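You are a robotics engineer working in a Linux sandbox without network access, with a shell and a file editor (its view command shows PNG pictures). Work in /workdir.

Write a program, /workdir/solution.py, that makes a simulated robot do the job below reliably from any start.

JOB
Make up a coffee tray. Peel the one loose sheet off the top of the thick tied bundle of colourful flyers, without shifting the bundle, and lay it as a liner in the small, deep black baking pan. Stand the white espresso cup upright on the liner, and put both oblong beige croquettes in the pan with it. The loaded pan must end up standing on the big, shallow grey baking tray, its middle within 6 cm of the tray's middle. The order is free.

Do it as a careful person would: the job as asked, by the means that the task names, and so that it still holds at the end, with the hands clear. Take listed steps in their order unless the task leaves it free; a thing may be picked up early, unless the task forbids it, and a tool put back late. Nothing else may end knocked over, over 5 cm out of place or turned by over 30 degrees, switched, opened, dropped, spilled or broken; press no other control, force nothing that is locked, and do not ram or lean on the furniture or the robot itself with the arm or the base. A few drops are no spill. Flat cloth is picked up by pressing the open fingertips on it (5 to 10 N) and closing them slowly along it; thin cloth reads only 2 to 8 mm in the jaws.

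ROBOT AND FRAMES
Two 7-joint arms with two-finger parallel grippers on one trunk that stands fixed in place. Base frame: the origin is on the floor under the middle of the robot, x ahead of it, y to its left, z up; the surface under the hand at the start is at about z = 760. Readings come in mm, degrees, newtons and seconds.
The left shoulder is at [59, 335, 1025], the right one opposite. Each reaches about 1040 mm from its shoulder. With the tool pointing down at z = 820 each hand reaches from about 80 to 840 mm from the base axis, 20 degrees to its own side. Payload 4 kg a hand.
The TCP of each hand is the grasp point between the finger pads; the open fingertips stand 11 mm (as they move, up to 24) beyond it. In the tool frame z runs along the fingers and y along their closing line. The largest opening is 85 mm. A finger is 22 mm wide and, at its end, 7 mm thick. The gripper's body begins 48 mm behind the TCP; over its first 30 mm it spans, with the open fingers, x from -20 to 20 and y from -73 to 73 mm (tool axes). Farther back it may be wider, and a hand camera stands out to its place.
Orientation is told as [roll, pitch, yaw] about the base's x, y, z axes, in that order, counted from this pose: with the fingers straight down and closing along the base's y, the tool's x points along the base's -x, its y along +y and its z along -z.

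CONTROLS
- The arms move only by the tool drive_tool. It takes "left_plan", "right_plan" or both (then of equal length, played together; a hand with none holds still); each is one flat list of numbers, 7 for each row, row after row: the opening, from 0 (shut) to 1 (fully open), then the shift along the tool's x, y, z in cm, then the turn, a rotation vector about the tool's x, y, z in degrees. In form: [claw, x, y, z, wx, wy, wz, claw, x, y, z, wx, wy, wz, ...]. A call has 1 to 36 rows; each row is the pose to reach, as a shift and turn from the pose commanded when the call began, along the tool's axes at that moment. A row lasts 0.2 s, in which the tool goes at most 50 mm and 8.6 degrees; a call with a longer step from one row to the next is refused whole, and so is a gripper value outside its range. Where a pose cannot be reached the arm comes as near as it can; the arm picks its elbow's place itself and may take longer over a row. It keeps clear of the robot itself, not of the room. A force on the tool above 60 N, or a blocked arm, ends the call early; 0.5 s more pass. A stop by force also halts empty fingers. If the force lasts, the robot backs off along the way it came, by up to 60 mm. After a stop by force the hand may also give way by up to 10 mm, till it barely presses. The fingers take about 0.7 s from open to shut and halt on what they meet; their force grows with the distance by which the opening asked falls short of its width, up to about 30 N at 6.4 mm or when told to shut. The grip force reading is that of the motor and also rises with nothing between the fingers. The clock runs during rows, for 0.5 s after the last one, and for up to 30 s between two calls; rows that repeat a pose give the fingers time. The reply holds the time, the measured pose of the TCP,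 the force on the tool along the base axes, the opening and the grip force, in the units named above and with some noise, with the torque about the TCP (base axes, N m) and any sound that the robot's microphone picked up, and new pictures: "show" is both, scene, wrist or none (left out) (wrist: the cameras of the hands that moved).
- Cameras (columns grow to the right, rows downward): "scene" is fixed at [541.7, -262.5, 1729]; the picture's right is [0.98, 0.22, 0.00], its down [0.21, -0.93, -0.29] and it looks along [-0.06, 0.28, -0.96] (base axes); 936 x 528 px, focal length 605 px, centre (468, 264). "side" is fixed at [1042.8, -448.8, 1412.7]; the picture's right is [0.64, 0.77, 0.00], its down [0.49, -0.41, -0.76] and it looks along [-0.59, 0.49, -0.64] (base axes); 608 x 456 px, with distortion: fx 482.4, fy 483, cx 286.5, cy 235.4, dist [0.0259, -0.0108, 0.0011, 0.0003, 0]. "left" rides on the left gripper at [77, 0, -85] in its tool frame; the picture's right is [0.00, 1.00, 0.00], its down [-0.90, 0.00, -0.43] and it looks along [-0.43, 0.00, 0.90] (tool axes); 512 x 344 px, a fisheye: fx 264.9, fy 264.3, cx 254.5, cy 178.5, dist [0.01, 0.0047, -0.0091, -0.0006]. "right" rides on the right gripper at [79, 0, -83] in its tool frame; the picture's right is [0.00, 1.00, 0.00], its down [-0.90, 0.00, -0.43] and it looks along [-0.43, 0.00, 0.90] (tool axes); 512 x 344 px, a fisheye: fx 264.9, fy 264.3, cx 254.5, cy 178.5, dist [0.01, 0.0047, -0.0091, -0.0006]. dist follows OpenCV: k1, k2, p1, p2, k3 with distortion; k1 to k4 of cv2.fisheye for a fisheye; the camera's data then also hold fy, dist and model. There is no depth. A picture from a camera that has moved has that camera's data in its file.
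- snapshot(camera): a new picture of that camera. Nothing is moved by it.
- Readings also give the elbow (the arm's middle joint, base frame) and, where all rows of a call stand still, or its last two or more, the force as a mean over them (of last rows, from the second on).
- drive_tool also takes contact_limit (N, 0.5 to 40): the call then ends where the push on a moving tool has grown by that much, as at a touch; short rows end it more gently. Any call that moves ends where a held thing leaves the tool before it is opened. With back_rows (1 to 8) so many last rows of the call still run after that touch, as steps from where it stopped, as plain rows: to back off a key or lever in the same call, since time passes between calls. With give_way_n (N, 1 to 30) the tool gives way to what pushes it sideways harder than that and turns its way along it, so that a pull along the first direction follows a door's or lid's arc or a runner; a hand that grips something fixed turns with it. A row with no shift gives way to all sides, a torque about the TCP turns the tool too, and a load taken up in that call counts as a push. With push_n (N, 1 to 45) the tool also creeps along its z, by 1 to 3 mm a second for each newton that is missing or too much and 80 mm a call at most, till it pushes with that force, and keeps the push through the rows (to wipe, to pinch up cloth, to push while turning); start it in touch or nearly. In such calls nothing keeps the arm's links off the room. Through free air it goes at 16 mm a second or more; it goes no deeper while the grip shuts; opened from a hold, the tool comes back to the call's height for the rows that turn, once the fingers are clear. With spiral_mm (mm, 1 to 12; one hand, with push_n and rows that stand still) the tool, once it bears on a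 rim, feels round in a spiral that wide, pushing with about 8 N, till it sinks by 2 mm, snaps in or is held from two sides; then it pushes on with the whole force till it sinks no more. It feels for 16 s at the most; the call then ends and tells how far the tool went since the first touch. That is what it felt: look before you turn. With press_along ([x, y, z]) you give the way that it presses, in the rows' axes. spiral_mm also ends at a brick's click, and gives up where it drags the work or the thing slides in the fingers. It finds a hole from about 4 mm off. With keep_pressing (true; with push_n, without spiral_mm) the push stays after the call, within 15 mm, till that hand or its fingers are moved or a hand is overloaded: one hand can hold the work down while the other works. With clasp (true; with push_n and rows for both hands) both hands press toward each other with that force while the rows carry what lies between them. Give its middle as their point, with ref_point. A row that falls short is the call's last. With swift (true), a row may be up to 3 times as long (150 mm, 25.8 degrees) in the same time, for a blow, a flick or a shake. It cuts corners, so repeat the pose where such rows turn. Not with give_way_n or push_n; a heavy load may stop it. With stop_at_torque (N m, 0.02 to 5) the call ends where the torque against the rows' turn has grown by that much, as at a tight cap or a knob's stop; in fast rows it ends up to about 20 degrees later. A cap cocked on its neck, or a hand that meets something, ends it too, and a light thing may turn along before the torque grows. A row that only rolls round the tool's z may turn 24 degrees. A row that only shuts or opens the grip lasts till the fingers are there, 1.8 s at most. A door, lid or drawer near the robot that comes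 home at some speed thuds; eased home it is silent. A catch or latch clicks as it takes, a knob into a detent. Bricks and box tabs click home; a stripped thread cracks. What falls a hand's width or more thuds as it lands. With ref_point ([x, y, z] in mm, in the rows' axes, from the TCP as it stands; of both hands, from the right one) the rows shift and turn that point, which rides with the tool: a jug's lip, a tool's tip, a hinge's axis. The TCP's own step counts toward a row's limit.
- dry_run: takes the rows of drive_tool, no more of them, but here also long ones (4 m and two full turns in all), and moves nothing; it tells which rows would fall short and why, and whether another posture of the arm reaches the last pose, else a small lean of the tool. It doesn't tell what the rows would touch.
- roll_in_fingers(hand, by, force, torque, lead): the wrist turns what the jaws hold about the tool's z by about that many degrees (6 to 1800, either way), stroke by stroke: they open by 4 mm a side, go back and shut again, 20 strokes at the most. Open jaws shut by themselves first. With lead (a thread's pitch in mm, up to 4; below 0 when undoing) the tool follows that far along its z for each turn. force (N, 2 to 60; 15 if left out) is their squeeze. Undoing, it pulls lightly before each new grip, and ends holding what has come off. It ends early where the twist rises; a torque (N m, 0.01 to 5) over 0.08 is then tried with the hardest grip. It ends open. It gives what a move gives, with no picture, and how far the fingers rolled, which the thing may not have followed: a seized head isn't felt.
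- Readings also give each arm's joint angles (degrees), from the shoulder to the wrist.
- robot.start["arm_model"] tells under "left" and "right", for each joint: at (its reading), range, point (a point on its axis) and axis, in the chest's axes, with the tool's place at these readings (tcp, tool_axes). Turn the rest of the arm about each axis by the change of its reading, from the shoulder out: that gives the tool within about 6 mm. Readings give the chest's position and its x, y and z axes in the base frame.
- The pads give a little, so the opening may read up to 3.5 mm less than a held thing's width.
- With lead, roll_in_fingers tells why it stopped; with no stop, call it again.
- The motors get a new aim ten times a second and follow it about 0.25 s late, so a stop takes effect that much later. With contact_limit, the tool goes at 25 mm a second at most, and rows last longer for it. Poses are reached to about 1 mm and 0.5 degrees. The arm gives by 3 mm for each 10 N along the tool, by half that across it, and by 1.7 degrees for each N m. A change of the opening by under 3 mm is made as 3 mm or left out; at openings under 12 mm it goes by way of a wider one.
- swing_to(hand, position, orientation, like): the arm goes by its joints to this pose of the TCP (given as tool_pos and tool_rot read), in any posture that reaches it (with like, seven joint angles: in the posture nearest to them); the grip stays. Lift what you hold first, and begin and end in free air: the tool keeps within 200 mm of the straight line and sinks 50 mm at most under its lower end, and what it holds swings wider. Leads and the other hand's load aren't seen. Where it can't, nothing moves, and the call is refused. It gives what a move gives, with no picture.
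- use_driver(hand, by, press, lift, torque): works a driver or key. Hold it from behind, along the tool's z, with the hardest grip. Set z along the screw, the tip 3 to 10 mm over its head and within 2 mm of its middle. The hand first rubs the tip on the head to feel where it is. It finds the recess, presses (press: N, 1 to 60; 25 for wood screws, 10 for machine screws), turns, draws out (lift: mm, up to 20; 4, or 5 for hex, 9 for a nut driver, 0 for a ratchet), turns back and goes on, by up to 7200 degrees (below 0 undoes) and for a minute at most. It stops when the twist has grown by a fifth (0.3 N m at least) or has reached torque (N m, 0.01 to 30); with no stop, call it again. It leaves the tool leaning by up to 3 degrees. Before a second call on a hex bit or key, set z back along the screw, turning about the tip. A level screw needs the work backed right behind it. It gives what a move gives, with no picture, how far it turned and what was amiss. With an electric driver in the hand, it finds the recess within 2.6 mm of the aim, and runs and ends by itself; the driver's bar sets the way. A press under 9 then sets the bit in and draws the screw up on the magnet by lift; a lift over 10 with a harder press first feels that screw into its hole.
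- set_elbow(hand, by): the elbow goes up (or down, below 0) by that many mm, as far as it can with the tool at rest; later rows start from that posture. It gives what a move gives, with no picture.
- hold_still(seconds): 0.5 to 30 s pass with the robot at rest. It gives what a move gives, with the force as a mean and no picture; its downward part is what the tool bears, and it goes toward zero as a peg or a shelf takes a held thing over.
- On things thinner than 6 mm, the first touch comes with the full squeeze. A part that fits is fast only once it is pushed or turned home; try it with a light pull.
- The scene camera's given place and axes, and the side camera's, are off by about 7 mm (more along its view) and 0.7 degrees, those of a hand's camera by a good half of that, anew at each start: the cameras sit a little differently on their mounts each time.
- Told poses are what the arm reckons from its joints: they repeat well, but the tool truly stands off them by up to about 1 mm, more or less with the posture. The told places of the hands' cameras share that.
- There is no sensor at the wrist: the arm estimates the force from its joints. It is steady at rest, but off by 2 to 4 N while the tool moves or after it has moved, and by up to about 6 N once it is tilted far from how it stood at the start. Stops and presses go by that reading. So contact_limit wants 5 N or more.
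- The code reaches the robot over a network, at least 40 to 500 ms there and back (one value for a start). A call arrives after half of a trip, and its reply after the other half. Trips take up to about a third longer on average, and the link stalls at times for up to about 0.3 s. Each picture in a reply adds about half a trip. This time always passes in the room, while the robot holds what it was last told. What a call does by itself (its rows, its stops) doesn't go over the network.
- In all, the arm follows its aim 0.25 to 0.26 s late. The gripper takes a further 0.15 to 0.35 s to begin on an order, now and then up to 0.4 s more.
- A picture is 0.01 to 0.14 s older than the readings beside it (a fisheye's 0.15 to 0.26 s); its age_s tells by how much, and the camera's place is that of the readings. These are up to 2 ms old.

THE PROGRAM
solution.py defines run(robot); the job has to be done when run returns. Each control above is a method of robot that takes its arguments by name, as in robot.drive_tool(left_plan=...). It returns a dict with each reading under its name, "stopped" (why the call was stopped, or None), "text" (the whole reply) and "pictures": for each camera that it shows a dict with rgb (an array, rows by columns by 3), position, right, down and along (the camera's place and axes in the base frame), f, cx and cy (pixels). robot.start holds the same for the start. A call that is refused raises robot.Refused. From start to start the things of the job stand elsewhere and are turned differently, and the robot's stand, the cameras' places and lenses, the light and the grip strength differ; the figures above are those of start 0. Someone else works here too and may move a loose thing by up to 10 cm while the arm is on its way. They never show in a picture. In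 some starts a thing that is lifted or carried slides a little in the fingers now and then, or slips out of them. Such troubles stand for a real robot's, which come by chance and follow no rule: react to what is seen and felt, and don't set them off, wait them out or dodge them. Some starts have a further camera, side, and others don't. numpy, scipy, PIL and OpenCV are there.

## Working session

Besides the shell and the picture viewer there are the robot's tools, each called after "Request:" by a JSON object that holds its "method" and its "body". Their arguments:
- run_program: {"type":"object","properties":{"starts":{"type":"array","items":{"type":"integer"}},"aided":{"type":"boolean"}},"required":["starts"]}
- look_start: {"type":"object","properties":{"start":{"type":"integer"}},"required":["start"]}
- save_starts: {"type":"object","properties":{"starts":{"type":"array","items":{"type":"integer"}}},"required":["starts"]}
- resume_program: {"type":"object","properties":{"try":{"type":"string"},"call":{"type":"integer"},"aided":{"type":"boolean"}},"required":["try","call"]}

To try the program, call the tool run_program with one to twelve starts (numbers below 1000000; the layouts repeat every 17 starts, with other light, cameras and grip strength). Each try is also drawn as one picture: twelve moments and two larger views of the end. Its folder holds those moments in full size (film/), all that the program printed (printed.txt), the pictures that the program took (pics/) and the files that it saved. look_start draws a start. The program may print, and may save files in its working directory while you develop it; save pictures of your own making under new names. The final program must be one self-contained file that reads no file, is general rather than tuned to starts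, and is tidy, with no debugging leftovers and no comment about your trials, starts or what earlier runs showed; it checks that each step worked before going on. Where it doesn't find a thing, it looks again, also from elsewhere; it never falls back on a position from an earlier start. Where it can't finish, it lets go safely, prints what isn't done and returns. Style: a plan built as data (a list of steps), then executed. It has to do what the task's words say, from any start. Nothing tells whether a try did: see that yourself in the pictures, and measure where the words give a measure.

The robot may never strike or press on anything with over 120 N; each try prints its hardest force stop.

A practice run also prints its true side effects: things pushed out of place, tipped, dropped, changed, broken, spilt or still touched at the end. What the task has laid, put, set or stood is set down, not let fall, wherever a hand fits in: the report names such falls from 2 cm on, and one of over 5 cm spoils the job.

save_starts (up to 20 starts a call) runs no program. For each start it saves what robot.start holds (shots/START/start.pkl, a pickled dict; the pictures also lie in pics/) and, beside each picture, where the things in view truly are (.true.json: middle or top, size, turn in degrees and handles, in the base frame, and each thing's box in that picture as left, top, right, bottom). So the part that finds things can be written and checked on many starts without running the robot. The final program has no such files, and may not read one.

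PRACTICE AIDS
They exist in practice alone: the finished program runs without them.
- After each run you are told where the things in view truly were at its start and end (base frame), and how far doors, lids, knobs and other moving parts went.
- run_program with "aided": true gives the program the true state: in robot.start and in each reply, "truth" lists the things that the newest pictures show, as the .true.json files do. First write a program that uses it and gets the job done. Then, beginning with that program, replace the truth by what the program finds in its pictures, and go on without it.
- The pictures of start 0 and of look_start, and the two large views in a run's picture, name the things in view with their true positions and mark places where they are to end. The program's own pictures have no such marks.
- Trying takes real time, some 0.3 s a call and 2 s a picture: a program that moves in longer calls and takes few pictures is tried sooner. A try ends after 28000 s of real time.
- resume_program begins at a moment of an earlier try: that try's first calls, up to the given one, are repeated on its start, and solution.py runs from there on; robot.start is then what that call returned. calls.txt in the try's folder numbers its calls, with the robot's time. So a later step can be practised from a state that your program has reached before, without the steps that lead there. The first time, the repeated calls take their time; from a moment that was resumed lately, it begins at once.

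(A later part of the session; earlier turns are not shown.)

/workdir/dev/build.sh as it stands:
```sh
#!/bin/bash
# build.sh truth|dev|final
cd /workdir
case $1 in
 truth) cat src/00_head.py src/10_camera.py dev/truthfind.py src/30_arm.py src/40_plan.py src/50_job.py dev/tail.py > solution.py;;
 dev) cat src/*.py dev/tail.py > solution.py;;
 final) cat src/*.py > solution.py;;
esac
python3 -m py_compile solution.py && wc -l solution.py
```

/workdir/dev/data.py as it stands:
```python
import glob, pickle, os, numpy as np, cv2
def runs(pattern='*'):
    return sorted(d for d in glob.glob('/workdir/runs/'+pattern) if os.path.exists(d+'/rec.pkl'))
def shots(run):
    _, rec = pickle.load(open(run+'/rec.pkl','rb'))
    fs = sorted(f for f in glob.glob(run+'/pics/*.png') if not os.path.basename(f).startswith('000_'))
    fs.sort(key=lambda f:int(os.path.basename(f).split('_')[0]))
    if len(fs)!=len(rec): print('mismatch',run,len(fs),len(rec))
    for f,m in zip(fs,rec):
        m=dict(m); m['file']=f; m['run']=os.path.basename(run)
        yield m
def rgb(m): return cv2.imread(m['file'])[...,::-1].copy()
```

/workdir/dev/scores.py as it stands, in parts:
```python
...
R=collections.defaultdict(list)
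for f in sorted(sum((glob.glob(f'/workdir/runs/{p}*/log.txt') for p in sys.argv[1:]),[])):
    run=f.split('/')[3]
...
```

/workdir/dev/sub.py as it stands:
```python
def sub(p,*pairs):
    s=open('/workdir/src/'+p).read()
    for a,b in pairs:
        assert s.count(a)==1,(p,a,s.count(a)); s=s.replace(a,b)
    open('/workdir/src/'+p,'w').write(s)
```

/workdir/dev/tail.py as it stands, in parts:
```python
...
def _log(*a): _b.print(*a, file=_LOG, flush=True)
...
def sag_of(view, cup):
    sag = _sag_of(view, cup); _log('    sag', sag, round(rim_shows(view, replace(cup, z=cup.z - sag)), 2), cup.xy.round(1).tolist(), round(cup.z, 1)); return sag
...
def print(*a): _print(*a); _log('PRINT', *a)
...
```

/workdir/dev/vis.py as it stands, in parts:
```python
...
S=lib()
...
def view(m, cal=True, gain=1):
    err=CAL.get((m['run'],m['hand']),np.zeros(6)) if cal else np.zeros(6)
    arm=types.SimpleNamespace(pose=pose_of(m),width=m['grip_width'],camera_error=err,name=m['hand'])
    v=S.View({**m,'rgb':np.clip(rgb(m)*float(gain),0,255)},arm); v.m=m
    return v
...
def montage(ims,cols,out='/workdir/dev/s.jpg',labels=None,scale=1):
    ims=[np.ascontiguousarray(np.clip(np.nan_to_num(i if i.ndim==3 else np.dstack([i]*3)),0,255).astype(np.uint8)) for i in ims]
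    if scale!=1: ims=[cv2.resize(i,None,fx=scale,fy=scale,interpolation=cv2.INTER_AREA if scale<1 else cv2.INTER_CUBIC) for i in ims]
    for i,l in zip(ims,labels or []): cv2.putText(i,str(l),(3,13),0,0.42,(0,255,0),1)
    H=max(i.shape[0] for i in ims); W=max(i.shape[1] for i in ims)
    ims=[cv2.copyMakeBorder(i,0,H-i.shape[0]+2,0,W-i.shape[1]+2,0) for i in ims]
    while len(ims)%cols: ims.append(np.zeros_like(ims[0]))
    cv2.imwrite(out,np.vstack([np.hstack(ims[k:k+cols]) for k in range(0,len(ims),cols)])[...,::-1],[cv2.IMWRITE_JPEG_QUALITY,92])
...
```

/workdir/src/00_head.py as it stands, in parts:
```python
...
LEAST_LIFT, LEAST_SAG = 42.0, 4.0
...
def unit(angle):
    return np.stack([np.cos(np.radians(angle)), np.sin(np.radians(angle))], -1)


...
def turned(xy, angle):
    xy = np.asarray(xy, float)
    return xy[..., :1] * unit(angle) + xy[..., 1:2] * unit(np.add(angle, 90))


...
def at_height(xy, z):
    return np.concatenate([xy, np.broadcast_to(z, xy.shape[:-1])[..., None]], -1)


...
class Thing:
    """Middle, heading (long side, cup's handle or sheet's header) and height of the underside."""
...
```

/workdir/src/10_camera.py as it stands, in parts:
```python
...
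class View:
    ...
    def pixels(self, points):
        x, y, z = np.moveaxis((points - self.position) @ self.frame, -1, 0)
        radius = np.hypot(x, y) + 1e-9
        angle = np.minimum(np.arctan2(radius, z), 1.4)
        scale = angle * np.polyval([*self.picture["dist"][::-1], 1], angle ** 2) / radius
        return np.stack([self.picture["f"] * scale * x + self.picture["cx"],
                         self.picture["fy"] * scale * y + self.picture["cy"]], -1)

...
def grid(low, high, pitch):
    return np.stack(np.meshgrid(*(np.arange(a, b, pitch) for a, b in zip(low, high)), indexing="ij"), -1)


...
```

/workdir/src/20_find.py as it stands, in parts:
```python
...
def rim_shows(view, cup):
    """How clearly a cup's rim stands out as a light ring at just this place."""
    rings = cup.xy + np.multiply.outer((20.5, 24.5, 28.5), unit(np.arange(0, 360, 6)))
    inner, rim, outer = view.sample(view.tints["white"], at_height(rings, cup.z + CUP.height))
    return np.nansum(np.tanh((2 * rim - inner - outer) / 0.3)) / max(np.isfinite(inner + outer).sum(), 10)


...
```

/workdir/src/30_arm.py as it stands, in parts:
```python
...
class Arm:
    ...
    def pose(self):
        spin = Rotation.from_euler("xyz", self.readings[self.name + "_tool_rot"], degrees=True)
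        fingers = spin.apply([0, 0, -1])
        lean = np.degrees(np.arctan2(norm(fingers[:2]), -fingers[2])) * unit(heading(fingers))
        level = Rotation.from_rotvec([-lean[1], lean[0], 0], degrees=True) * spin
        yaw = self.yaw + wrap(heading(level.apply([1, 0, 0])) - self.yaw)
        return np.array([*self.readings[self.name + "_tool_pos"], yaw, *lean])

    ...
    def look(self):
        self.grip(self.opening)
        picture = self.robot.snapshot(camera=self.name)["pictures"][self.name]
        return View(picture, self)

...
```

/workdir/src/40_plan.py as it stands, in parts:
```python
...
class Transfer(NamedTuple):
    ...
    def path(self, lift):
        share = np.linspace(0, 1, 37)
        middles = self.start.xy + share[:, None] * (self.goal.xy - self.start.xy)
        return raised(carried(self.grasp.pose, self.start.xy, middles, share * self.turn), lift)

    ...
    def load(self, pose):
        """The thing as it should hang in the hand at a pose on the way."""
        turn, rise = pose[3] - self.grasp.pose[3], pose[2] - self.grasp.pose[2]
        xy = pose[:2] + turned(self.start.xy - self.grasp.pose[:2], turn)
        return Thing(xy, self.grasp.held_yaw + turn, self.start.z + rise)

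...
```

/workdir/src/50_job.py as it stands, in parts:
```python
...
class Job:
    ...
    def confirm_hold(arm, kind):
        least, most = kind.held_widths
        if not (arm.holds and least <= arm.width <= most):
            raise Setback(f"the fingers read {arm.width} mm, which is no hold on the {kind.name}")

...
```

```bash
cd /workdir; cat src/45_scene.py src/50_job.py; cat dev/tail.py
```

```text
# ---------------------------------------------------------------- what is known of the table

def sure(thing, name):
    if thing is None:
        raise Setback(f"the {name} is not to be seen")
    return thing


def clearest(things, name):
    return sure(max(things, key=lambda thing: thing.score, default=None), name)


def has_moved(before, after, shape):
    return norm(after.xy - before.xy) > 12 or abs(wrap(after.yaw - before.yaw, shape.symmetry)) > 20


class Scene:
    """Where the things of the job were last seen, and what that says of the job."""

    def __init__(self):
        self.tray = self.pan = self.bundle = self.sheet = self.cup = self.clutter = None
        self.croquettes = []
        self.lined = False
        # What has slipped out and fallen into its place does not count as set down there.
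        self.pan_is_set = self.cup_is_set = False
        self.croquette_spots = []

    def in_pan(self, thing):
        return self.pan.outside(thing.xy, PAN) < -METAL

    def grounded(self, thing):
        """The thing at the height of what it stands on."""
        floors = int(self.tray.outside(thing.xy, TRAY) < 0) + int(self.in_pan(thing))
        return replace(thing, z=TABLE + METAL * floors)

    def note_pan(self, pan, turn=None):
        """The pan has a new place, and what lies in it has gone along."""
        if self.pan is not None:
            turn = wrap(pan.yaw - self.pan.yaw, 180) if turn is None else turn
            self.sheet, self.cup, *self.croquettes = (
                replace(thing, xy=pan.xy + turned(thing.xy - self.pan.xy, turn), yaw=thing.yaw + turn)
                if thing is not None and self.in_pan(thing) else thing
                for thing in (self.sheet, self.cup, *self.croquettes))
        on_tray = self.tray.outside(pan.xy, TRAY) < 0
        self.pan = replace(pan, yaw=wrap(pan.yaw, 180), z=TABLE + METAL * on_tray)

    def note_sheet(self, sheet):
        self.sheet = sheet
        ends = self.pan.local(sheet.world(np.array([[-SHEET.length / 2, 0], [SHEET.length / 2, 0]])))
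        self.lined = bool((np.abs(ends) < [PAN.length / 2 + 18, 42]).all())

    def read_table(self, views, croquette_score):
        """Find everything afresh, in pictures that cover the table."""
        self.tray = clearest(find(views, TRAY_SHAPE), "tray")
        if self.pan is None:
            self.note_pan(clearest(find(views, PAN_SHAPE), "pan"))
        else:
            self.note_pan(sure(follow(views, PAN_SHAPE._replace(least_score=0.3), self.pan, window=WORKSPACE), "pan"))
        self.bundle = clearest(find(views, BUNDLE_SHAPE._replace(least_score=0.5)), "bundle")
        self.cup = self.grounded(clearest(find(views, CUP_SHAPE), "cup"))
        self.croquettes = [self.grounded(croquette) for croquette in find(views, CROQUETTE_SHAPE, count=20)
                           if self.in_pan(croquette) or croquette.score > croquette_score][:2]
        if len(self.croquettes) < 2:
            raise Setback("a croquette is not to be seen")
        if not self.lined:
            sheets = find(views, SHEET_SHAPE, around(self.bundle.xy, 180), TABLE + BUNDLE.height)
            self.note_sheet(clearest(sheets or map(self.grounded, find(views, SHEET_SHAPE)), "loose sheet"))
        self.clutter = Clutter(views, [*self.bodies(), (self.sheet, SHEET)])

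    def read_pan(self, views):
        """Make sure of the tray, the pan and all that is thought to be in it, in pictures from nearby."""
        self.tray = sure(follow(views, TRAY_SHAPE, self.tray), "tray")
        self.note_pan(sure(follow(views, PAN_SHAPE, self.pan), "pan"))
        if self.in_pan(self.sheet) and not self.lined:
            self.note_sheet(sure(follow(views, SHEET_SHAPE, self.grounded(self.sheet)), "sheet in the pan"))
        if self.in_pan(self.cup):
            self.cup = self.grounded(sure(follow(views, CUP_SHAPE, self.cup), "upright cup in the pan"))
        seen = find(views, CROQUETTE_SHAPE, around(self.pan.xy, 110), self.pan.z + METAL, count=10)
        self.croquettes = [*filter(self.in_pan, seen), *filterfalse(self.in_pan, self.croquettes)][:2]
        if len(self.croquettes) < 2:
            raise Setback("a croquette is not to be seen in the pan")

    def bodies(self):
        handle = Size(HANDLE_REACH - CUP.corner, 12, CUP.height, 3)
        return [(self.tray, TRAY), (self.pan, PAN), (self.bundle, BUNDLE), (self.cup, CUP),
                (replace(self.cup, xy=self.cup.world([HANDLE_REACH - handle.length / 2, 0])), handle),
                *((croquette, CROQUETTE) for croquette in self.croquettes)]

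    def obstacles(self, but=None):
        bodies = self.bodies()
        if but is self.cup:
            del bodies[4]
        return Obstacles([body for body in bodies if body[0] is not but], self.clutter)

    def croquettes_left(self):
        inside = sorted(filter(self.in_pan, self.croquettes),
                        key=lambda croquette: min((norm(croquette.xy - spot) for spot in self.croquette_spots), default=0))
        return [*inside[len(self.croquette_spots):], *filterfalse(self.in_pan, self.croquettes)]

    def pan_is_on_tray(self):
        rim = self.tray.outside(self.pan.world(PAN_FOOTPRINT), TRAY).max()
        return self.pan_is_set and norm(self.pan.xy - self.tray.xy) < 48 and rim < -METAL

    def liner_is_in_pan(self):
        return self.lined

    def cup_is_on_liner(self):
        return self.cup_is_set and self.in_pan(self.cup) and self.sheet.outside(self.cup.xy, SHEET) < -18

    def one_croquette_is_in_pan(self):
        return len(self.croquettes_left()) < 2

    def both_croquettes_are_in_pan(self):
        return not self.croquettes_left()


# ---------------------------------------------------------------- the job

class Kind(NamedTuple):
    name: str
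    size: Size
    shape: Shape
    grasps: Callable
    footprint: np.ndarray
    closing: float
    held_widths: tuple
    release_opening: float
    sag: float          # how far it can slide down in the fingers and still be held


PANS = Kind("pan", PAN, PAN_SHAPE, pan_grasps, PAN_FOOTPRINT, 0, (1, 9), 22, 22)
CUPS = Kind("cup", CUP, CUP_SHAPE, cup_grasps, CUP_FOOTPRINT, 0, (44, 57), 67, 28)
# Closing 3 to 4 mm under its width squeezes a croquette with 10 to 15 N; shut jaws crush it.
CROQUETTES = Kind("croquette", CROQUETTE, CROQUETTE_SHAPE._replace(least_score=0.45), croquette_grasps,
                  CROQUETTE_FOOTPRINT, 20, (20, 31), 37, LEAST_SAG)


class Survey(NamedTuple):
    stations: list          # camera x, y, z, yaw and lean for the left hand; the right hand mirrors them
    croquette_score: float  # a faint one will do in the end, as it is checked from nearby before it is taken


SURVEYS = [Survey([(570, 200, 1180, 180, 25), (600, 60, 1130, 90, 0), (600, 400, 1130, 270, 0)], 0.48),
           Survey([(680, 60, 1070, 160, 30), (700, 330, 1070, 180, 30), (460, 160, 1100, 135, 10)], 0.3)]


class Job:
    def __init__(self, robot):
        readings = dict(robot.start)
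        self.arms = [Arm(robot, name, readings) for name in ("left", "right")]
        self.scene = Scene()

    # ------------------------------------------------------------ looking

    def make_way_for(self, arm):
        for other in self.arms:
            if other is not arm:
                other.travel(other.rest)

    def survey(self):
        """Look over the table, and again from elsewhere if something is missing."""
        views = []
        for survey in SURVEYS:
            for arm in self.arms:
                self.make_way_for(arm)
                views += [arm.look_from([x, y * arm.side, z], yaw * arm.side, (lean, 0))
                          for x, y, z, yaw, lean in survey.stations]
            calibrate(views)
            try:
                return self.scene.read_table(views, survey.croquette_score)
            except Setback:
                if survey is SURVEYS[-1]:
                    raise

    def look_closely(self, arm, xy):
        self.make_way_for(arm)
        return [arm.look_down_on(xy, 300, turn) for turn in (-35, 35)]

    def inspect(self, arm):
        self.scene.read_pan(self.look_closely(arm, self.scene.pan.xy))

    # ------------------------------------------------------------ pick and place

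    def approach(self, kind, thing, spots, obstacles):
        """Come down to just above a thing, looking on the way and following it if it is moved."""
        others = [other for other, size in obstacles.blocks if size == kind.size]
        heights = [HOVER, kind.size.height]
        for _ in range(5):
            grasps = [grasp for arm in self.arms for grasp in kind.grasps(arm, thing)]
            transfer = best_transfer(thing, grasps, spots, obstacles, kind.release_opening)
            arm, opening = transfer.grasp.arm, transfer.grasp.opening
            self.make_way_for(arm)
            for height in heights:
                arm.travel(raised(transfer.grasp.pose, height), FULL_OPENING if height == HOVER else opening)
                seen = follow([arm.look()], kind.shape, thing, others)
                if seen is None or seen.score < 0.55 or has_moved(thing, seen, kind.shape):
                    break
                thing = seen
                transfer = transfer.starting_at(thing, kind.shape.symmetry)
            else:
                return transfer
            # Glare or the hand's shadow can spoil a look from so near; looks from higher up decide.
            seen = sure(follow(self.look_closely(arm, thing.xy), kind.shape, thing, others), kind.name)
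            if not has_moved(thing, seen, kind.shape):
                heights.remove(height)
            thing = seen
        raise Setback(f"the {kind.name} does not stay in place")

    @staticmethod
    def confirm_hold(arm, kind):
        least, most = kind.held_widths
        if not (arm.holds and least <= arm.width <= most):
            raise Setback(f"the fingers read {arm.width} mm, which is no hold on the {kind.name}")

    def pick(self, kind, grasp):
        arm = grasp.arm
        arm.travel(raised(grasp.pose, kind.size.height), grasp.opening)
        if arm.feel_to(grasp.pose, force=9):
            if arm.pose[2] - grasp.pose[2] > 10:
                raise Setback(f"the fingers met something on their way down to the {kind.name}")
            arm.go(raised(arm.pose, 2))
        if arm.grip(kind.closing, kind.closing):
            arm.grip(kind.closing, kind.closing)
        self.confirm_hold(arm, kind)

    def set_down(self, kind, arm, pose):
        """Lower the load till it stands, and let go; a touch far too high is not its floor."""
        if arm.touch_down(raised(pose, -10)) > 10 + kind.size.height * 0.6:
            raise Setback(f"the {kind.name} met something on its way down")
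        self.confirm_hold(arm, kind)
        arm.grip(kind.release_opening, kind.release_opening)
        arm.go(raised(pose, HOVER), speed=120)

    def carry(self, kind, transfer, obstacles):
        arm = transfer.grasp.arm
        path, low_path = (carrying_path(transfer, kind.footprint, sag, obstacles) for sag in (kind.sag, LEAST_SAG))
        climb = np.argmax(path[:, 2] > low_path[:, 2].max() + 3)
        if kind is CUPS and climb:
            # The cup is taken high over the pan's wall only if a look shows that it has slid down.
            arm.go(*path[:climb], speed=130)
            has_slid = sag_of(arm.look(), transfer.load(arm.pose)) > LEAST_SAG
            self.confirm_hold(arm, kind)
            path = (path if has_slid else low_path)[climb:]
        arm.go(*path, speed=130)
        self.confirm_hold(arm, kind)

    def move(self, kind, thing, spots, obstacles):
        """Carry a thing to one of the spots, or else back to where it was."""
        transfer = self.approach(kind, thing, spots, obstacles)
        arm = transfer.grasp.arm
        self.pick(kind, transfer.grasp)
        try:
            self.carry(kind, transfer, obstacles)
            self.set_down(kind, arm, transfer.release)
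        except Setback:
            if arm.holds:
                back = raised(transfer.grasp.pose, HOVER)
                arm.go(raised(arm.pose, back[2] - arm.pose[2]), back, speed=130)
                self.set_down(kind, arm, transfer.grasp.pose)
            raise
        return transfer

    def let_go(self):
        """Set down whatever is still held, and take the hands up."""
        for arm in self.arms:
            if arm.holds:
                arm.touch_down(raised(arm.pose, TABLE - arm.pose[2]))
            if arm.opening < FULL_OPENING:
                arm.grip(*[min(arm.width + 14, FULL_OPENING)] * 2)
            arm.rise()

    # ------------------------------------------------------------ the sheet

    def lining(self):
        scene = self.scene
        return best_lining(self.arms, scene.sheet, scene.bundle, scene.pan, scene.obstacles())

    @staticmethod
    def drag(arm, track, start, end):
        """Press the shut fingertips on the sheet and slide it along the track."""
        above, below, goal = track.poses([(start, 9, 0), (start, -9, 0), (end, 0, 0)])
        arm.travel(raised(above, 30), 0)
        arm.go(above)
        if not arm.feel_to(below, force=5):
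            raise Setback("the fingers did not touch the sheet")
        arm.grip(0, 0, push_n=5)
        arm.go(raised(goal, arm.pose[2] - goal[2]), speed=20, push_n=5)
        arm.go(raised(arm.pose, 40))

    def slide_sheet_over_edge(self):
        scene = self.scene
        for _ in range(5):
            arm, slide, take, _ = self.lining()
            self.make_way_for(arm)
            arm.travel(take.poses([(max(slide, 0) + 60, 150, 0)])[0], FULL_OPENING)
            views = [arm.look()]
            scene.sheet = sure(follow(views, SHEET_SHAPE, scene.sheet), "loose sheet")
            scene.bundle = sure(follow(views, BUNDLE_SHAPE, scene.bundle), "bundle")
            lining = self.lining()
            if abs(lining.slide) < 6:
                return lining
            end = OVERHANG + 12 + max(0, -lining.slide)
            self.make_way_for(lining.arm)
            self.drag(lining.arm, lining.take, end + lining.slide, end)
            scene.sheet = replace(scene.sheet, xy=scene.sheet.xy - lining.slide * unit(lining.take.way))
        raise Setback("the sheet does not slide over the edge")

    @staticmethod
    def peel(arm, take):
        """Take the overhanging end of the sheet by its faces and peel it off."""
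        above, beside, under = take.poses(REACHING_UNDER)
        arm.travel(above, SHEET_OPENING)
        if arm.feel_to(beside, force=10) or arm.feel_to(under, force=10):
            arm.go(above, speed=60)
            raise Setback("the hand met something beside the bundle")
        arm.play(take.poses(CLOSING), np.linspace(30, 0, len(CLOSING)))
        arm.grip(0, 0)
        if not arm.holds:
            arm.go(beside, above, speed=60)
            raise Setback("the fingers missed the sheet")
        arm.go(*take.poses(PEELING), speed=100)

    # ------------------------------------------------------------ steps

    def put_pan_on_tray(self):
        scene = self.scene
        scene.pan_is_set = False
        transfer = self.move(PANS, scene.pan, spots_on_tray(scene.tray), scene.obstacles(but=scene.pan))
        scene.pan_is_set = True
        scene.note_pan(transfer.start)
        scene.note_pan(transfer.goal, transfer.turn)
        self.inspect(transfer.grasp.arm)

    def lay_liner(self):
        scene = self.scene
        arm, _, take, lay = self.slide_sheet_over_edge()
        self.peel(arm, take)
        arm.go(lay.poses(TRAILING)[0], speed=150)
        scene.note_pan(follow([arm.look()], PAN_SHAPE._replace(least_score=0.6), scene.pan) or scene.pan)
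        turn = wrap(scene.pan.yaw - lay.way, 180)
        lay = Track(scene.pan.xy, scene.pan.z + METAL, lay.way + turn, lay.yaw + turn)
        if not arm.holds:
            raise Setback("the sheet has slipped out")
        arm.go(*lay.poses(TRAILING), speed=60)
        arm.grip(16, 16)
        arm.go(*lay.poses(LEAVING), speed=60)
        scene.sheet = Thing(lay.xy, scene.sheet.yaw + lay.way - take.way, lay.z)
        self.inspect(arm)

    def stand_cup(self):
        scene = self.scene
        obstacles = scene.obstacles(but=scene.cup)
        spots = spots_in_pan(scene.pan, [scene.pan.local(scene.sheet.xy) + [40, 0]], CUP_FOOTPRINT, obstacles)
        scene.cup_is_set = False
        transfer = self.move(CUPS, scene.cup, spots, obstacles)
        scene.cup, scene.cup_is_set = transfer.goal, True
        self.inspect(transfer.grasp.arm)

    def put_croquette(self):
        scene = self.scene
        croquette = scene.croquettes_left()[0]
        obstacles = scene.obstacles(but=croquette)
        spots = spots_in_pan(scene.pan, [(-35, 35), (-35, -35)], CROQUETTE_FOOTPRINT, obstacles)
        transfer = self.move(CROQUETTES, croquette, spots, obstacles)
        scene.croquettes = [transfer.goal if other is croquette else other for other in scene.croquettes]
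        scene.croquette_spots.append(transfer.goal.xy)
        self.inspect(transfer.grasp.arm)


class Step(NamedTuple):
    aim: str
    act: Callable
    is_done: Callable
    tries: int = 5


PLAN = [
    Step("put the pan on the tray", Job.put_pan_on_tray, Scene.pan_is_on_tray),
    Step("lay the loose sheet in the pan", Job.lay_liner, Scene.liner_is_in_pan),
    Step("stand the cup on the liner", Job.stand_cup, Scene.cup_is_on_liner),
    Step("put the first croquette in the pan", Job.put_croquette, Scene.one_croquette_is_in_pan),
    Step("put the second croquette in the pan", Job.put_croquette, Scene.both_croquettes_are_in_pan),
]


def execute(plan, job):
    """Work on the first step that is not done, until none is left or one has used up its tries."""
    tried = []
    job.survey()
    while step := next((step for step in plan if not step.is_done(job.scene)), None):
        if tried.count(step) == step.tries:
            return
        tried.append(step)
        try:
            step.act(job)
        except Setback as setback:
            print(f"{step.aim}: {setback}")
            job.let_go()
            job.survey()


def run(robot):
    job = Job(robot)
    try:
        for arm in job.arms:
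            arm.swing(arm.rest)
        execute(PLAN, job)
    except Setback as setback:
        print("cannot go on:", setback)
    try:
        job.let_go()
        job.make_way_for(None)
    except Setback as setback:
        print("the hands may not be clear:", setback)
    for step in PLAN:
        if job.scene.clutter is None or not step.is_done(job.scene):
            print("not done:", step.aim)


# DEV: logging and recording
import pickle as _pickle, sys as _sys, traceback as _tb, time as _time
_LOG = open('log.txt', 'w')
import builtins as _b
def _log(*a): _b.print(*a, file=_LOG, flush=True)
_OWN = ('baking tray', 'baking pan', 'tied bundle of flyers', 'coupon flyer', 'espresso cup', 'croquette')
def _where():
    names = [f.name for f in _tb.extract_stack() if not f.name.startswith(('_', '<')) and f.filename == _where.__code__.co_filename]
    return '/'.join(n for n in names if n not in ('run', 'call'))
class _Spy:
    def __init__(s, robot):
        s.r = robot; s.start = robot.start; s.Refused = robot.Refused; s.n = 0; s.rec = []; s.last = robot.start; s.known = []
    def __getattr__(s, name):
        def call(**kw):
            try:
                rep = getattr(s.r, name)(**kw)
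            except s.r.Refused as e:
                _log('REFUSED', name, e); raise
            s.n += 1
            if name == 'snapshot':
                h = kw['camera']; p = rep['pictures'][h]; p['truth'] = rep.get('truth')
                meta = {k: v for k, v in p.items() if k != 'rgb'}
                meta.update(n=s.n, hand=h, where=_where(), **{k: s.last.get(h + '_' + k) for k in ('tool_pos', 'tool_rot', 'grip_width')})
                s.rec.append(meta); _pickle.dump((s.start['left_tool_pos'], s.rec), open('rec.pkl', 'wb'))
                new = []
                for t in p['truth'] or []:
                    key = (t['name'], t['centre'], t.get('yaw'), t.get('tilt'))
                    if t['name'] in _OWN and key not in s.known:
                        s.known.append(key); new.append(key + ((t['own_corners'], t['lies_open']) if 'own_corners' in t else ()))
                _log(s.n, 'PIC', h, _where(), *new)
            elif name != 'dry_run':
                s.last = rep
                h = kw.get('hand') or ('left' if 'left_plan' in kw else 'right')
                r = lambda k: rep[h + '_' + k]
                extra = [l for l in rep['text'].split('\n') if l and not l.startswith(('left_', 'right_', 'chest', 'time', 'right j', 'left j', 'stopped'))]
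                _log(s.n, rep['time'], h[0].upper(), _where(), np.round(r('tool_pos')).astype(int).tolist(), np.round(r('tool_rot')).astype(int).tolist(),
                     'F', r('ft_force'), 'w', r('grip_width'), r('gripper_force'), 'j', np.round(r('joint angles')).astype(int).tolist(), (rep['stopped'] or '')[:100], extra or '')
            return rep
        return call
def _name(shape):
    return next(n for n, s in globals().items() if n.endswith('_SHAPE') and s.edges is shape.edges)[:-6].lower()
def _txt(t): return 'None' if t is None else f'[{t.xy[0]:.0f},{t.xy[1]:.0f} y{t.yaw:.0f} s{t.score:.2f}]'
_depth = [0]
def _logged(f, label):
    def _g(views, shape, *a, **k):
        _depth[0] += 1; out = f(views, shape, *a, **k); _depth[0] -= 1
        if not _depth[0]: _log('   ', label, _name(shape), *([_txt(t) for t in out[:3]] if isinstance(out, list) else [_txt(a[0]), '->', _txt(out)]))
        return out
    return _g
find, follow = _logged(find, 'find'), _logged(follow, 'follow')
_sag_of = sag_of
def sag_of(view, cup):
    sag = _sag_of(view, cup); _log('    sag', sag, round(rim_shows(view, replace(cup, z=cup.z - sag)), 2), cup.xy.round(1).tolist(), round(cup.z, 1)); return sag
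_print = print
def print(*a): _print(*a); _log('PRINT', *a)
_run = run
def run(robot):
    try:
        _run(_Spy(robot))
    except Exception:
        _log(_tb.format_exc()); print(_tb.format_exc()[-600:])
    _log('cpu', _time.process_time())
```

```bash
cd /workdir; cat dev/evalsag.py; cat dev/vis.py; cat dev/brief.sh; ls runs | tail -30; grep -h "sag " runs/033*/log.txt runs/032*/log.txt
```

```text
import sys,warnings,re; sys.path.insert(0,'/workdir/dev'); warnings.simplefilter('ignore')
from vis import *
for r in ('032_start125','032_start1058','032_start35'):
    ms=[m for m in shots('/workdir/runs/'+r) if m['where']=='execute/look']
    rims=re.findall(r'rim \d+ \S+ \[(\S+), (\S+)\] (\S+) (\S+)',open(f'/workdir/runs/{r}/log.txt').read())
    for k,(m,q) in enumerate(zip(ms,rims)):
        x,y,z,yaw=map(float,q); v=view(m); cup=S.Thing(np.array([x,y]),yaw,z)
        sc=[S.rim_shows(v,S.replace(cup,z=z-s)) for s in range(0,36,4)]
        print(r[-4:],(0,27,12)[k//2],S.sag_of(v,cup),[S.sag_of(v,S.replace(cup,xy=cup.xy+2*S.unit(a))) for a in range(0,360,90)],np.round(sc,1))
import sys, types, glob, os, pickle; sys.path.insert(0,'/workdir/dev')
import numpy as np, cv2
from data import runs, shots, rgb
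from scipy.spatial.transform import Rotation
def lib(files=None):
    m = types.ModuleType('sol'); sys.modules['sol'] = m
    for f in files or sorted(glob.glob('/workdir/src/[0-2]*.py')): exec(compile(open(f).read(), f, 'exec'), m.__dict__)
    return m
S=lib()
T={}; exec(open('/workdir/dev/truthfind.py').read(), {**S.__dict__}, T); 
TF=dict(S.__dict__); exec(open('/workdir/dev/truthfind.py').read(), TF)
def pose_of(m):
    spin = Rotation.from_euler("xyz", m['tool_rot'], degrees=True)
    fingers = spin.apply([0, 0, -1])
    lean = np.degrees(np.arctan2(S.norm(fingers[:2]), -fingers[2])) * S.unit(S.heading(fingers))
    level = Rotation.from_rotvec([-lean[1], lean[0], 0], degrees=True) * spin
    return np.array([*m['tool_pos'], S.heading(level.apply([1, 0, 0])), *lean])
CAL=pickle.load(open('/workdir/dev/cal.pkl','rb')) if os.path.exists('/workdir/dev/cal.pkl') else {}
def view(m, cal=True, gain=1):
    err=CAL.get((m['run'],m['hand']),np.zeros(6)) if cal else np.zeros(6)
    arm=types.SimpleNamespace(pose=pose_of(m),width=m['grip_width'],camera_error=err,name=m['hand'])
    v=S.View({**m,'rgb':np.clip(rgb(m)*float(gain),0,255)},arm); v.m=m
    return v
def top(v,xy,z,half=(150,150),px=1.,image=None):
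    """x up, y left"""
    xs=xy[0]+np.arange(half[0],-half[0],-px); ys=xy[1]+np.arange(half[1],-half[1],-px)
    P=np.stack([*np.meshgrid(xs,ys,indexing='ij'),np.full((len(xs),len(ys)),float(z))],-1)
    return v.sample(v.rgb if image is None else image,P)
def montage(ims,cols,out='/workdir/dev/s.jpg',labels=None,scale=1):
    ims=[np.ascontiguousarray(np.clip(np.nan_to_num(i if i.ndim==3 else np.dstack([i]*3)),0,255).astype(np.uint8)) for i in ims]
    if scale!=1: ims=[cv2.resize(i,None,fx=scale,fy=scale,interpolation=cv2.INTER_AREA if scale<1 else cv2.INTER_CUBIC) for i in ims]
    for i,l in zip(ims,labels or []): cv2.putText(i,str(l),(3,13),0,0.42,(0,255,0),1)
    H=max(i.shape[0] for i in ims); W=max(i.shape[1] for i in ims)
    ims=[cv2.copyMakeBorder(i,0,H-i.shape[0]+2,0,W-i.shape[1]+2,0) for i in ims]
    while len(ims)%cols: ims.append(np.zeros_like(ims[0]))
    cv2.imwrite(out,np.vstack([np.hstack(ims[k:k+cols]) for k in range(0,len(ims),cols)])[...,::-1],[cv2.IMWRITE_JPEG_QUALITY,92])
MAIN=[r for r in runs() if not any(k in r for k in('013_','014_','015_','011_start4','011_start6'))]
import json
def start_view(s,hand):
    st=pickle.load(open(f'/workdir/shots/{s}/start.pkl','rb')); p=dict(st['pictures'][hand])
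    t=json.load(open(f'/workdir/shots/{s}/pics/000_{hand}.true.json')); p['truth']=t if isinstance(t,list) else t.get('things',t)
    arm=types.SimpleNamespace(pose=pose_of(dict(tool_pos=st[hand+'_tool_pos'],tool_rot=st[hand+'_tool_rot'])),width=85.,camera_error=np.zeros(6),name=hand)
    v=S.View(p,arm); v.m=dict(run=str(s)); return v
STARTS=sorted(int(d) for d in os.listdir('/workdir/shots'))

def survey_shots(r): return [m for m in shots(r) if 'survey' in m['where']][:6]
def gain_for(r,level):
    """gain that brings the green of the wood beyond the bundle to a level, in the right camera"""
    if not level: return 1
    v=view(survey_shots(r)[3]); b=TF['find_bundles']([v])[0]
    return level/np.nanmedian(v.sample(v.rgb,S.at_height(b.xy+S.grid((190,-60),(330,100),10),760.))[...,1])
#!/bin/bash
# brief.sh prefix: prints and oddities of runs
for d in /workdir/runs/$1*; do r=$(basename $d); echo "== $r $(grep -c 'approach/look_closely.*PIC\|PIC.*approach/look_closely' $d/log.txt) relooks, $(grep -c 'PIC.*survey' $d/log.txt) survey pics"; grep -E "^PRINT|REFUSED|Traceback" $d/log.txt | cut -c1-200 | head -8; done
030_start104
030_start105
030_start106
030_start107
030_start108
030_start109
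030_start110
030_start111
031_start112
031_start113
031_start114
031_start115
031_start116
031_start117
031_start118
031_start119
031_start120
031_start121
031_start122
031_start123
032_start1058
032_start124
032_start125
032_start35
033_start116
033_start120
033_start126
033_start127
033_start128
033_start43
    sag 0 1.0 [492.5, -30.0] 813.9
    sag 30 0.47 [549.4, -13.0] 814.0
    sag 0 0.52 [520.5, 29.7] 813.1
    sag 0 0.99 [546.4, 2.4] 813.3
    sag 34 0.24 [519.4, 61.5] 811.0
    sag 0 1.0 [519.5, 62.3] 811.0
```

```bash
cd /workdir; export OMP_NUM_THREADS=1 OPENBLAS_NUM_THREADS=1; cat dev/calib.py; python3 dev/calib.py 2>&1 | tail -3
cat > dev/evalsag2.py <<'E'
import sys,warnings,re; sys.path.insert(0,'/workdir/dev'); warnings.simplefilter('ignore')
from vis import *
ims=[];labels=[]
for d in sorted(sum([glob.glob(f'/workdir/runs/{p}*') for p in sys.argv[1:]],[])):
    ms=[m for m in shots(d) if m['where'].endswith('carry/look')]
    rims=re.findall(r'sag (\d+) (\S+) \[(\S+), (\S+)\] (\S+)',open(f'{d}/log.txt').read())
    for m,q in zip(ms,rims):
        s0,sc,x,y,z=map(float,q); v=view(m); cup=S.Thing(np.array([x,y]),0,z)
        offs=S.grid((-4,-4),(5,5),1.).reshape(-1,2)
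        best=[max((S.rim_shows(v,S.replace(cup,xy=cup.xy+o,z=z-s)),tuple(S.turned(o,-v.pose[3]).round(1).tolist())) for o in offs) for s in range(0,36,4)]
        print(d[-8:],s0,sc,S.sag_of(v,cup),np.round(v.pose[3:]),[(round(float(b[0]),2),b[1]) for b in best[:1]],np.round([b[0] for b in best],2))
        im=np.ascontiguousarray(v.rgb.copy())
        for s,c in((0,(255,0,0)),(28,(0,255,0))):
            for p in v.pixels(S.at_height(cup.xy+24.5*S.unit(np.arange(0,360,15)),z-s+50)): cv2.circle(im,tuple(p.round().astype(int).tolist()),1,c,-1)
        ims.append(im[120:344,120:400]); labels.append(d[-8:])
montage(ims,3,labels=labels,scale=1.5)
E
python3 dev/evalsag2.py 033
```

```text
import sys,time; sys.path.insert(0,'/workdir/dev')
from vis import *
from multiprocessing import Pool
class A: pass
def one(r):
    sh=[m for m in shots(r) if 'survey' in m['where']][:6]
    if len(sh)<6: return {}
    vs=[view(m,False) for m in sh]
    arms={h:A() for h in('left','right')}
    for a in arms.values(): a.camera_error=np.zeros(6)
    for v in vs: v.arm=arms[v.m['hand']]
    S.calibrate(vs)
    return {(os.path.basename(r),h):a.camera_error for h,a in arms.items()}
if __name__=='__main__':
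    cv2.setNumThreads(1)
    with Pool(2) as p:
        for d in p.map(one,[r for r in MAIN if (os.path.basename(r),'left') not in CAL],1): CAL.update(d)
    pickle.dump(CAL,open('/workdir/dev/cal.pkl','wb')); print(len(CAL)//2)
100
start116 0.0 1.0 0 [-148.    3.    2.] [(1.0, (0.5, 0.8))] [1.   0.95 0.56 0.36 0.08 0.27 0.54 0.51 0.42]
start120 30.0 0.47 28 [170.  12.  -2.] [(0.58, (-3.3, 1.4))] [0.58 0.47 0.49 0.47 0.41 0.37 0.63 0.57 0.44]
start126 0.0 0.52 0 [158.  11.  -5.] [(0.92, (1.3, -0.5))] [0.92 0.29 0.31 0.4  0.37 0.36 0.32 0.35 0.34]
start127 0.0 0.99 0 [173.   8.  -1.] [(1.0, (0.1, -1.0))] [1.   0.94 0.26 0.41 0.26 0.33 0.38 0.53 0.57]
start128 34.0 0.24 34 [95.  0. -4.] [(0.69, (2.9, -1.3))] [0.69 0.23 0.39 0.12 0.12 0.13 0.17 0.21 0.24]
_start43 0.0 1.0 0 [102.   1.  -4.] [(1.0, (0.0, -0.0))] [1.   1.   0.6  0.35 0.15 0.2  0.23 0.18 0.22]
```

View /workdir/dev/s.jpg

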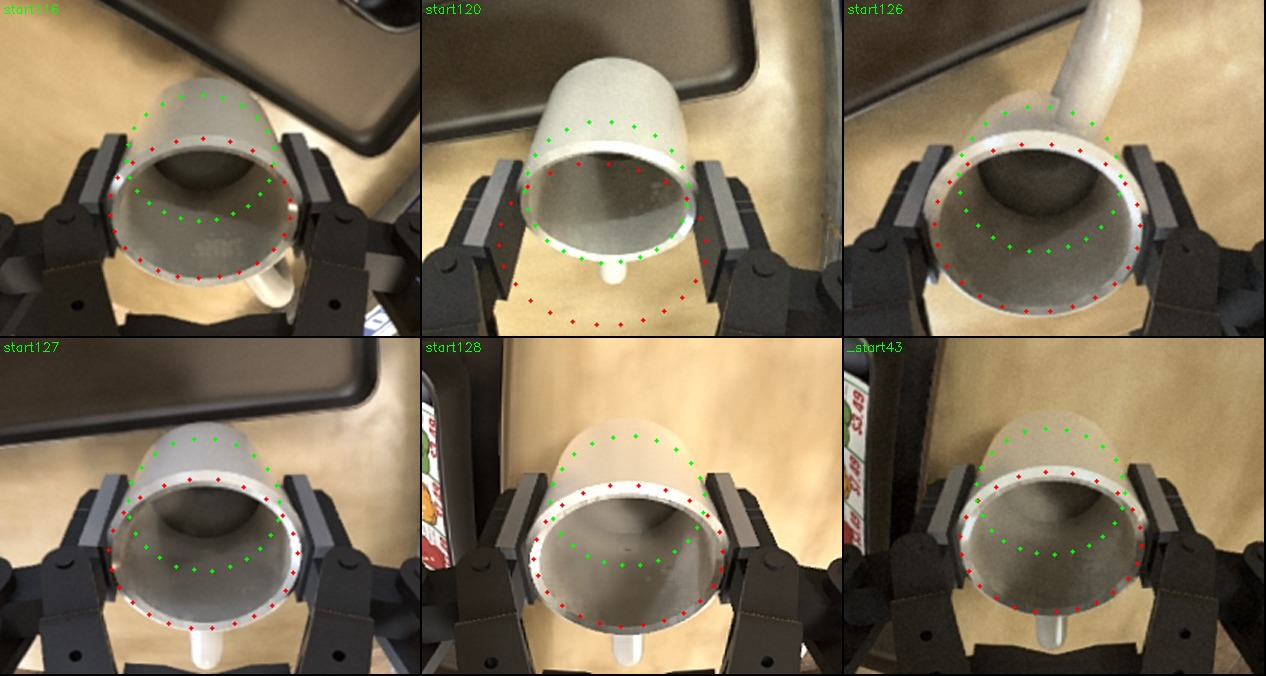

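```bash
cd /workdir; export OMP_NUM_THREADS=1 OPENBLAS_NUM_THREADS=1
cat > dev/evalsag3.py <<'E'
import sys,warnings,re,time; sys.path.insert(0,'/workdir/dev'); warnings.simplefilter('ignore')
from vis import *
from itertools import product
cases=[]
for d in sorted(sum([glob.glob(f'/workdir/runs/{p}*') for p in sys.argv[1:]],[])):
    ms=[m for m in shots(d) if m['where'].endswith('carry/look')]
    rims=re.findall(r'sag (\d+) (\S+) \[(\S+), (\S+)\] (\S+)',open(f'{d}/log.txt').read())
    for m,q in zip(ms,rims):
        s0,sc,x,y,z=map(float,q); cases.append((d[-8:],view(m),S.Thing(np.array([x,y]),0,z)))
for r in ('032_start125','032_start1058','032_start35'):
    ms=[m for m in shots('/workdir/runs/'+r) if m['where']=='execute/look']
    rims=re.findall(r'rim \d+ \S+ \[(\S+), (\S+)\] (\S+) (\S+)',open(f'/workdir/runs/{r}/log.txt').read())
    for k,(m,q) in enumerate(zip(ms,rims)):
        x,y,z,yaw=map(float,q); cases.append((f'{r[-4:]} true{(0,27,12)[k//2]}',view(m),S.Thing(np.array([x,y]),yaw,z)))
for name,v,cup in cases:
    t=time.time()
    sc=[max(S.rim_shows(v,S.Thing(cup.xy+(a,b),0,cup.z-s)) for a,b in product((-1.5,0,1.5),repeat=2)) for s in range(-4,36,2)]
    print(name,'argmax',-4+2*np.argmax(sc),'near',round(max(sc[:5]),2),'far',round(max(sc[5:]),2),np.round(sc[:9],1),round(time.time()-t,2))
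E
python3 dev/evalsag3.py 033
```

```text
start116 argmax -4 near 1.0 far 0.42 [1.  1.  1.  1.  0.8 0.3 0.1 0.  0. ] 0.11
start120 argmax 26 near 0.45 far 0.57 [-0.  -0.1 -0.3  0.4  0.5  0.4  0.5  0.5  0.5] 0.11
start126 argmax -2 near 0.97 far 0.38 [0.9 1.  0.8 0.5 0.2 0.2 0.3 0.4 0.3] 0.11
start127 argmax -4 near 1.0 far 0.52 [ 1.   1.   1.   1.   0.6  0.1  0.1  0.3 -0. ] 0.1
start128 argmax -4 near 0.99 far 0.29 [ 1.   1.   0.6  0.3  0.2 -0.1 -0.1  0.   0.1] 0.11
_start43 argmax -2 near 1.0 far 0.58 [ 1.   1.   1.   1.   0.7  0.6  0.  -0.   0.2] 0.11
t125 true0 argmax -4 near 1.0 far 0.49 [1.  1.  0.7 0.5 0.3 0.3 0.3 0.3 0.3] 0.11
t125 true0 argmax -2 near 1.0 far 0.58 [1.  1.  0.8 0.6 0.2 0.2 0.3 0.3 0.4] 0.1
t125 true27 argmax 26 near 0.54 far 1.0 [0.5 0.4 0.4 0.4 0.5 0.5 0.5 0.5 0.4] 0.12
t125 true27 argmax 26 near 0.59 far 0.99 [0.6 0.4 0.4 0.4 0.4 0.5 0.5 0.5 0.5] 0.11
t125 true12 argmax 10 near 0.73 far 0.99 [0.7 0.7 0.4 0.5 0.7 0.9 1.  1.  0.9] 0.09
t125 true12 argmax 10 near 0.83 far 0.99 [0.8 0.6 0.4 0.5 0.7 1.  1.  1.  0.9] 0.09
1058 true0 argmax 0 near 0.85 far 0.77 [0.8 0.8 0.9 0.8 0.8 0.4 0.2 0.3 0.4] 0.09
1058 true0 argmax -4 near 0.9 far 0.77 [0.9 0.9 0.9 0.8 0.8 0.3 0.3 0.3 0.4] 0.11
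1058 true27 argmax 24 near 0.57 far 0.96 [0.4 0.5 0.5 0.6 0.6 0.6 0.5 0.5 0.4] 0.12
1058 true27 argmax 26 near 0.53 far 0.97 [0.5 0.5 0.5 0.5 0.5 0.5 0.5 0.4 0.4] 0.12
1058 true12 argmax 8 near 0.66 far 0.93 [0.4 0.5 0.4 0.5 0.7 0.9 0.9 0.9 0.9] 0.11
1058 true12 argmax 8 near 0.73 far 0.92 [0.5 0.6 0.6 0.5 0.7 0.9 0.9 0.9 0.9] 0.1
rt35 true0 argmax -2 near 1.0 far 0.5 [ 1.   1.   1.   1.   0.4  0.  -0.  -0.  -0. ] 0.1
rt35 true0 argmax -4 near 1.0 far 0.5 [ 1.   1.   1.   1.   0.5  0.   0.   0.  -0. ] 0.1
rt35 true27 argmax 26 near 0.63 far 0.99 [ 0.6  0.6  0.3  0.1 -0.  -0.1 -0.3 -0.   0.4] 0.1
rt35 true27 argmax 26 near 0.51 far 0.99 [ 0.5  0.4  0.2  0.1  0.1 -0.  -0.2  0.   0.4] 0.11
rt35 true12 argmax 12 near 0.52 far 0.98 [-0.6  0.1  0.5  0.3  0.2  0.4  0.9  1.   1. ] 0.11
rt35 true12 argmax 12 near 0.58 far 0.98 [-0.5 -0.   0.6  0.4  0.2  0.3  0.9  1.   1. ] 0.11
```

```bash
cd /workdir; export OMP_NUM_THREADS=1 OPENBLAS_NUM_THREADS=1
cat dev/sub.py; python3 - <<'E'
import sys; sys.path.insert(0,'/workdir/dev')
from sub import sub
sub('20_find.py',('''def sag_of(view, cup):
    """How far a held cup has slid down from where it should hang."""
    return max(range(0, 36, 2), key=lambda sag: rim_shows(view, replace(cup, z=cup.z - sag)))
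''','''def has_slid(view, cup):
    """Whether a held cup's rim fails to show where it should hang, or shows better lower down."""
    play = list(product((-1.5, 0, 1.5), repeat=2))
    sags = np.arange(-4, 36, 2)
    scores = np.array([max(rim_shows(view, Thing(cup.xy + shift, cup.yaw, cup.z - sag)) for shift in play)
                       for sag in sags])
    return scores.max() < 0.75 or sags[scores.argmax()] > LEAST_SAG
'''))
sub('50_job.py',('''            has_slid = sag_of(arm.look(), transfer.load(arm.pose)) > LEAST_SAG
            self.confirm_hold(arm, kind)
            path = (path if has_slid else low_path)[climb:]
''','''            path = (path if has_slid(arm.look(), transfer.load(arm.pose)) else low_path)[climb:]
            self.confirm_hold(arm, kind)
'''))
s=open('/workdir/dev/tail.py').read()
a=s.index('_sag_of = sag_of'); b=s.index('_print = print')
s=s[:a]+'''_has_slid = has_slid
def has_slid(view, cup):
    out = _has_slid(view, cup); _log('    sag', 30 * int(out), 0, cup.xy.round(1).tolist(), round(cup.z, 1)); return out
'''+s[b:]
open('/workdir/dev/tail.py','w').write(s)
E
dev/build.sh dev
for d in runs/0[12]* runs/03*; do grep -H -E "left the|leaves|slipped|has left" $d/log.txt 2>/dev/null | grep -v PRINT | awk '{print $1,$3,$4}' | cut -c6-120; done | tail -40; ls runs | wc -l
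```

```text
def sub(p,*pairs):
    s=open('/workdir/src/'+p).read()
    for a,b in pairs:
        assert s.count(a)==1,(p,a,s.count(a)); s=s.replace(a,b)
    open('/workdir/src/'+p,'w').write(s)
1466 solution.py
011_start4/log.txt:123 R put_croquette/move/grip
012_start8/log.txt:91 R trial/grip
016_start15/log.txt:32 L put_pan_on_tray/move/go/play
019_start39/log.txt:32 L execute/put_pan_on_tray/move/go/play
026_start47/log.txt:100 L execute/stand_cup/move/go/play
026_start55/log.txt:85 R execute/stand_cup/move/go/play
027_start61/log.txt:32 L execute/put_pan_on_tray/move/go/play
029_start69/log.txt:32 L execute/put_pan_on_tray/move/go/play/drive_tool
029_start71/log.txt:167 L execute/stand_cup/move/go/play/drive_tool
029_start73/log.txt:135 L execute/stand_cup/move/go/play/drive_tool
031_start112/log.txt:32 L execute/put_pan_on_tray/move/go/play
031_start113/log.txt:32 L execute/put_pan_on_tray/move/go/play
031_start116/log.txt:119 R execute/put_pan_on_tray/move/go/play
031_start116/log.txt:234 R execute/put_pan_on_tray/move/set_down/touch_down/feel_to/play
031_start116/log.txt:236 R execute/put_pan_on_tray/move/set_down/touch_down/feel_to/play
031_start120/log.txt:123 L execute/put_pan_on_tray/move/go/play
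032_start124/log.txt:32 L execute/put_pan_on_tray/move/carry/go/play
126
```

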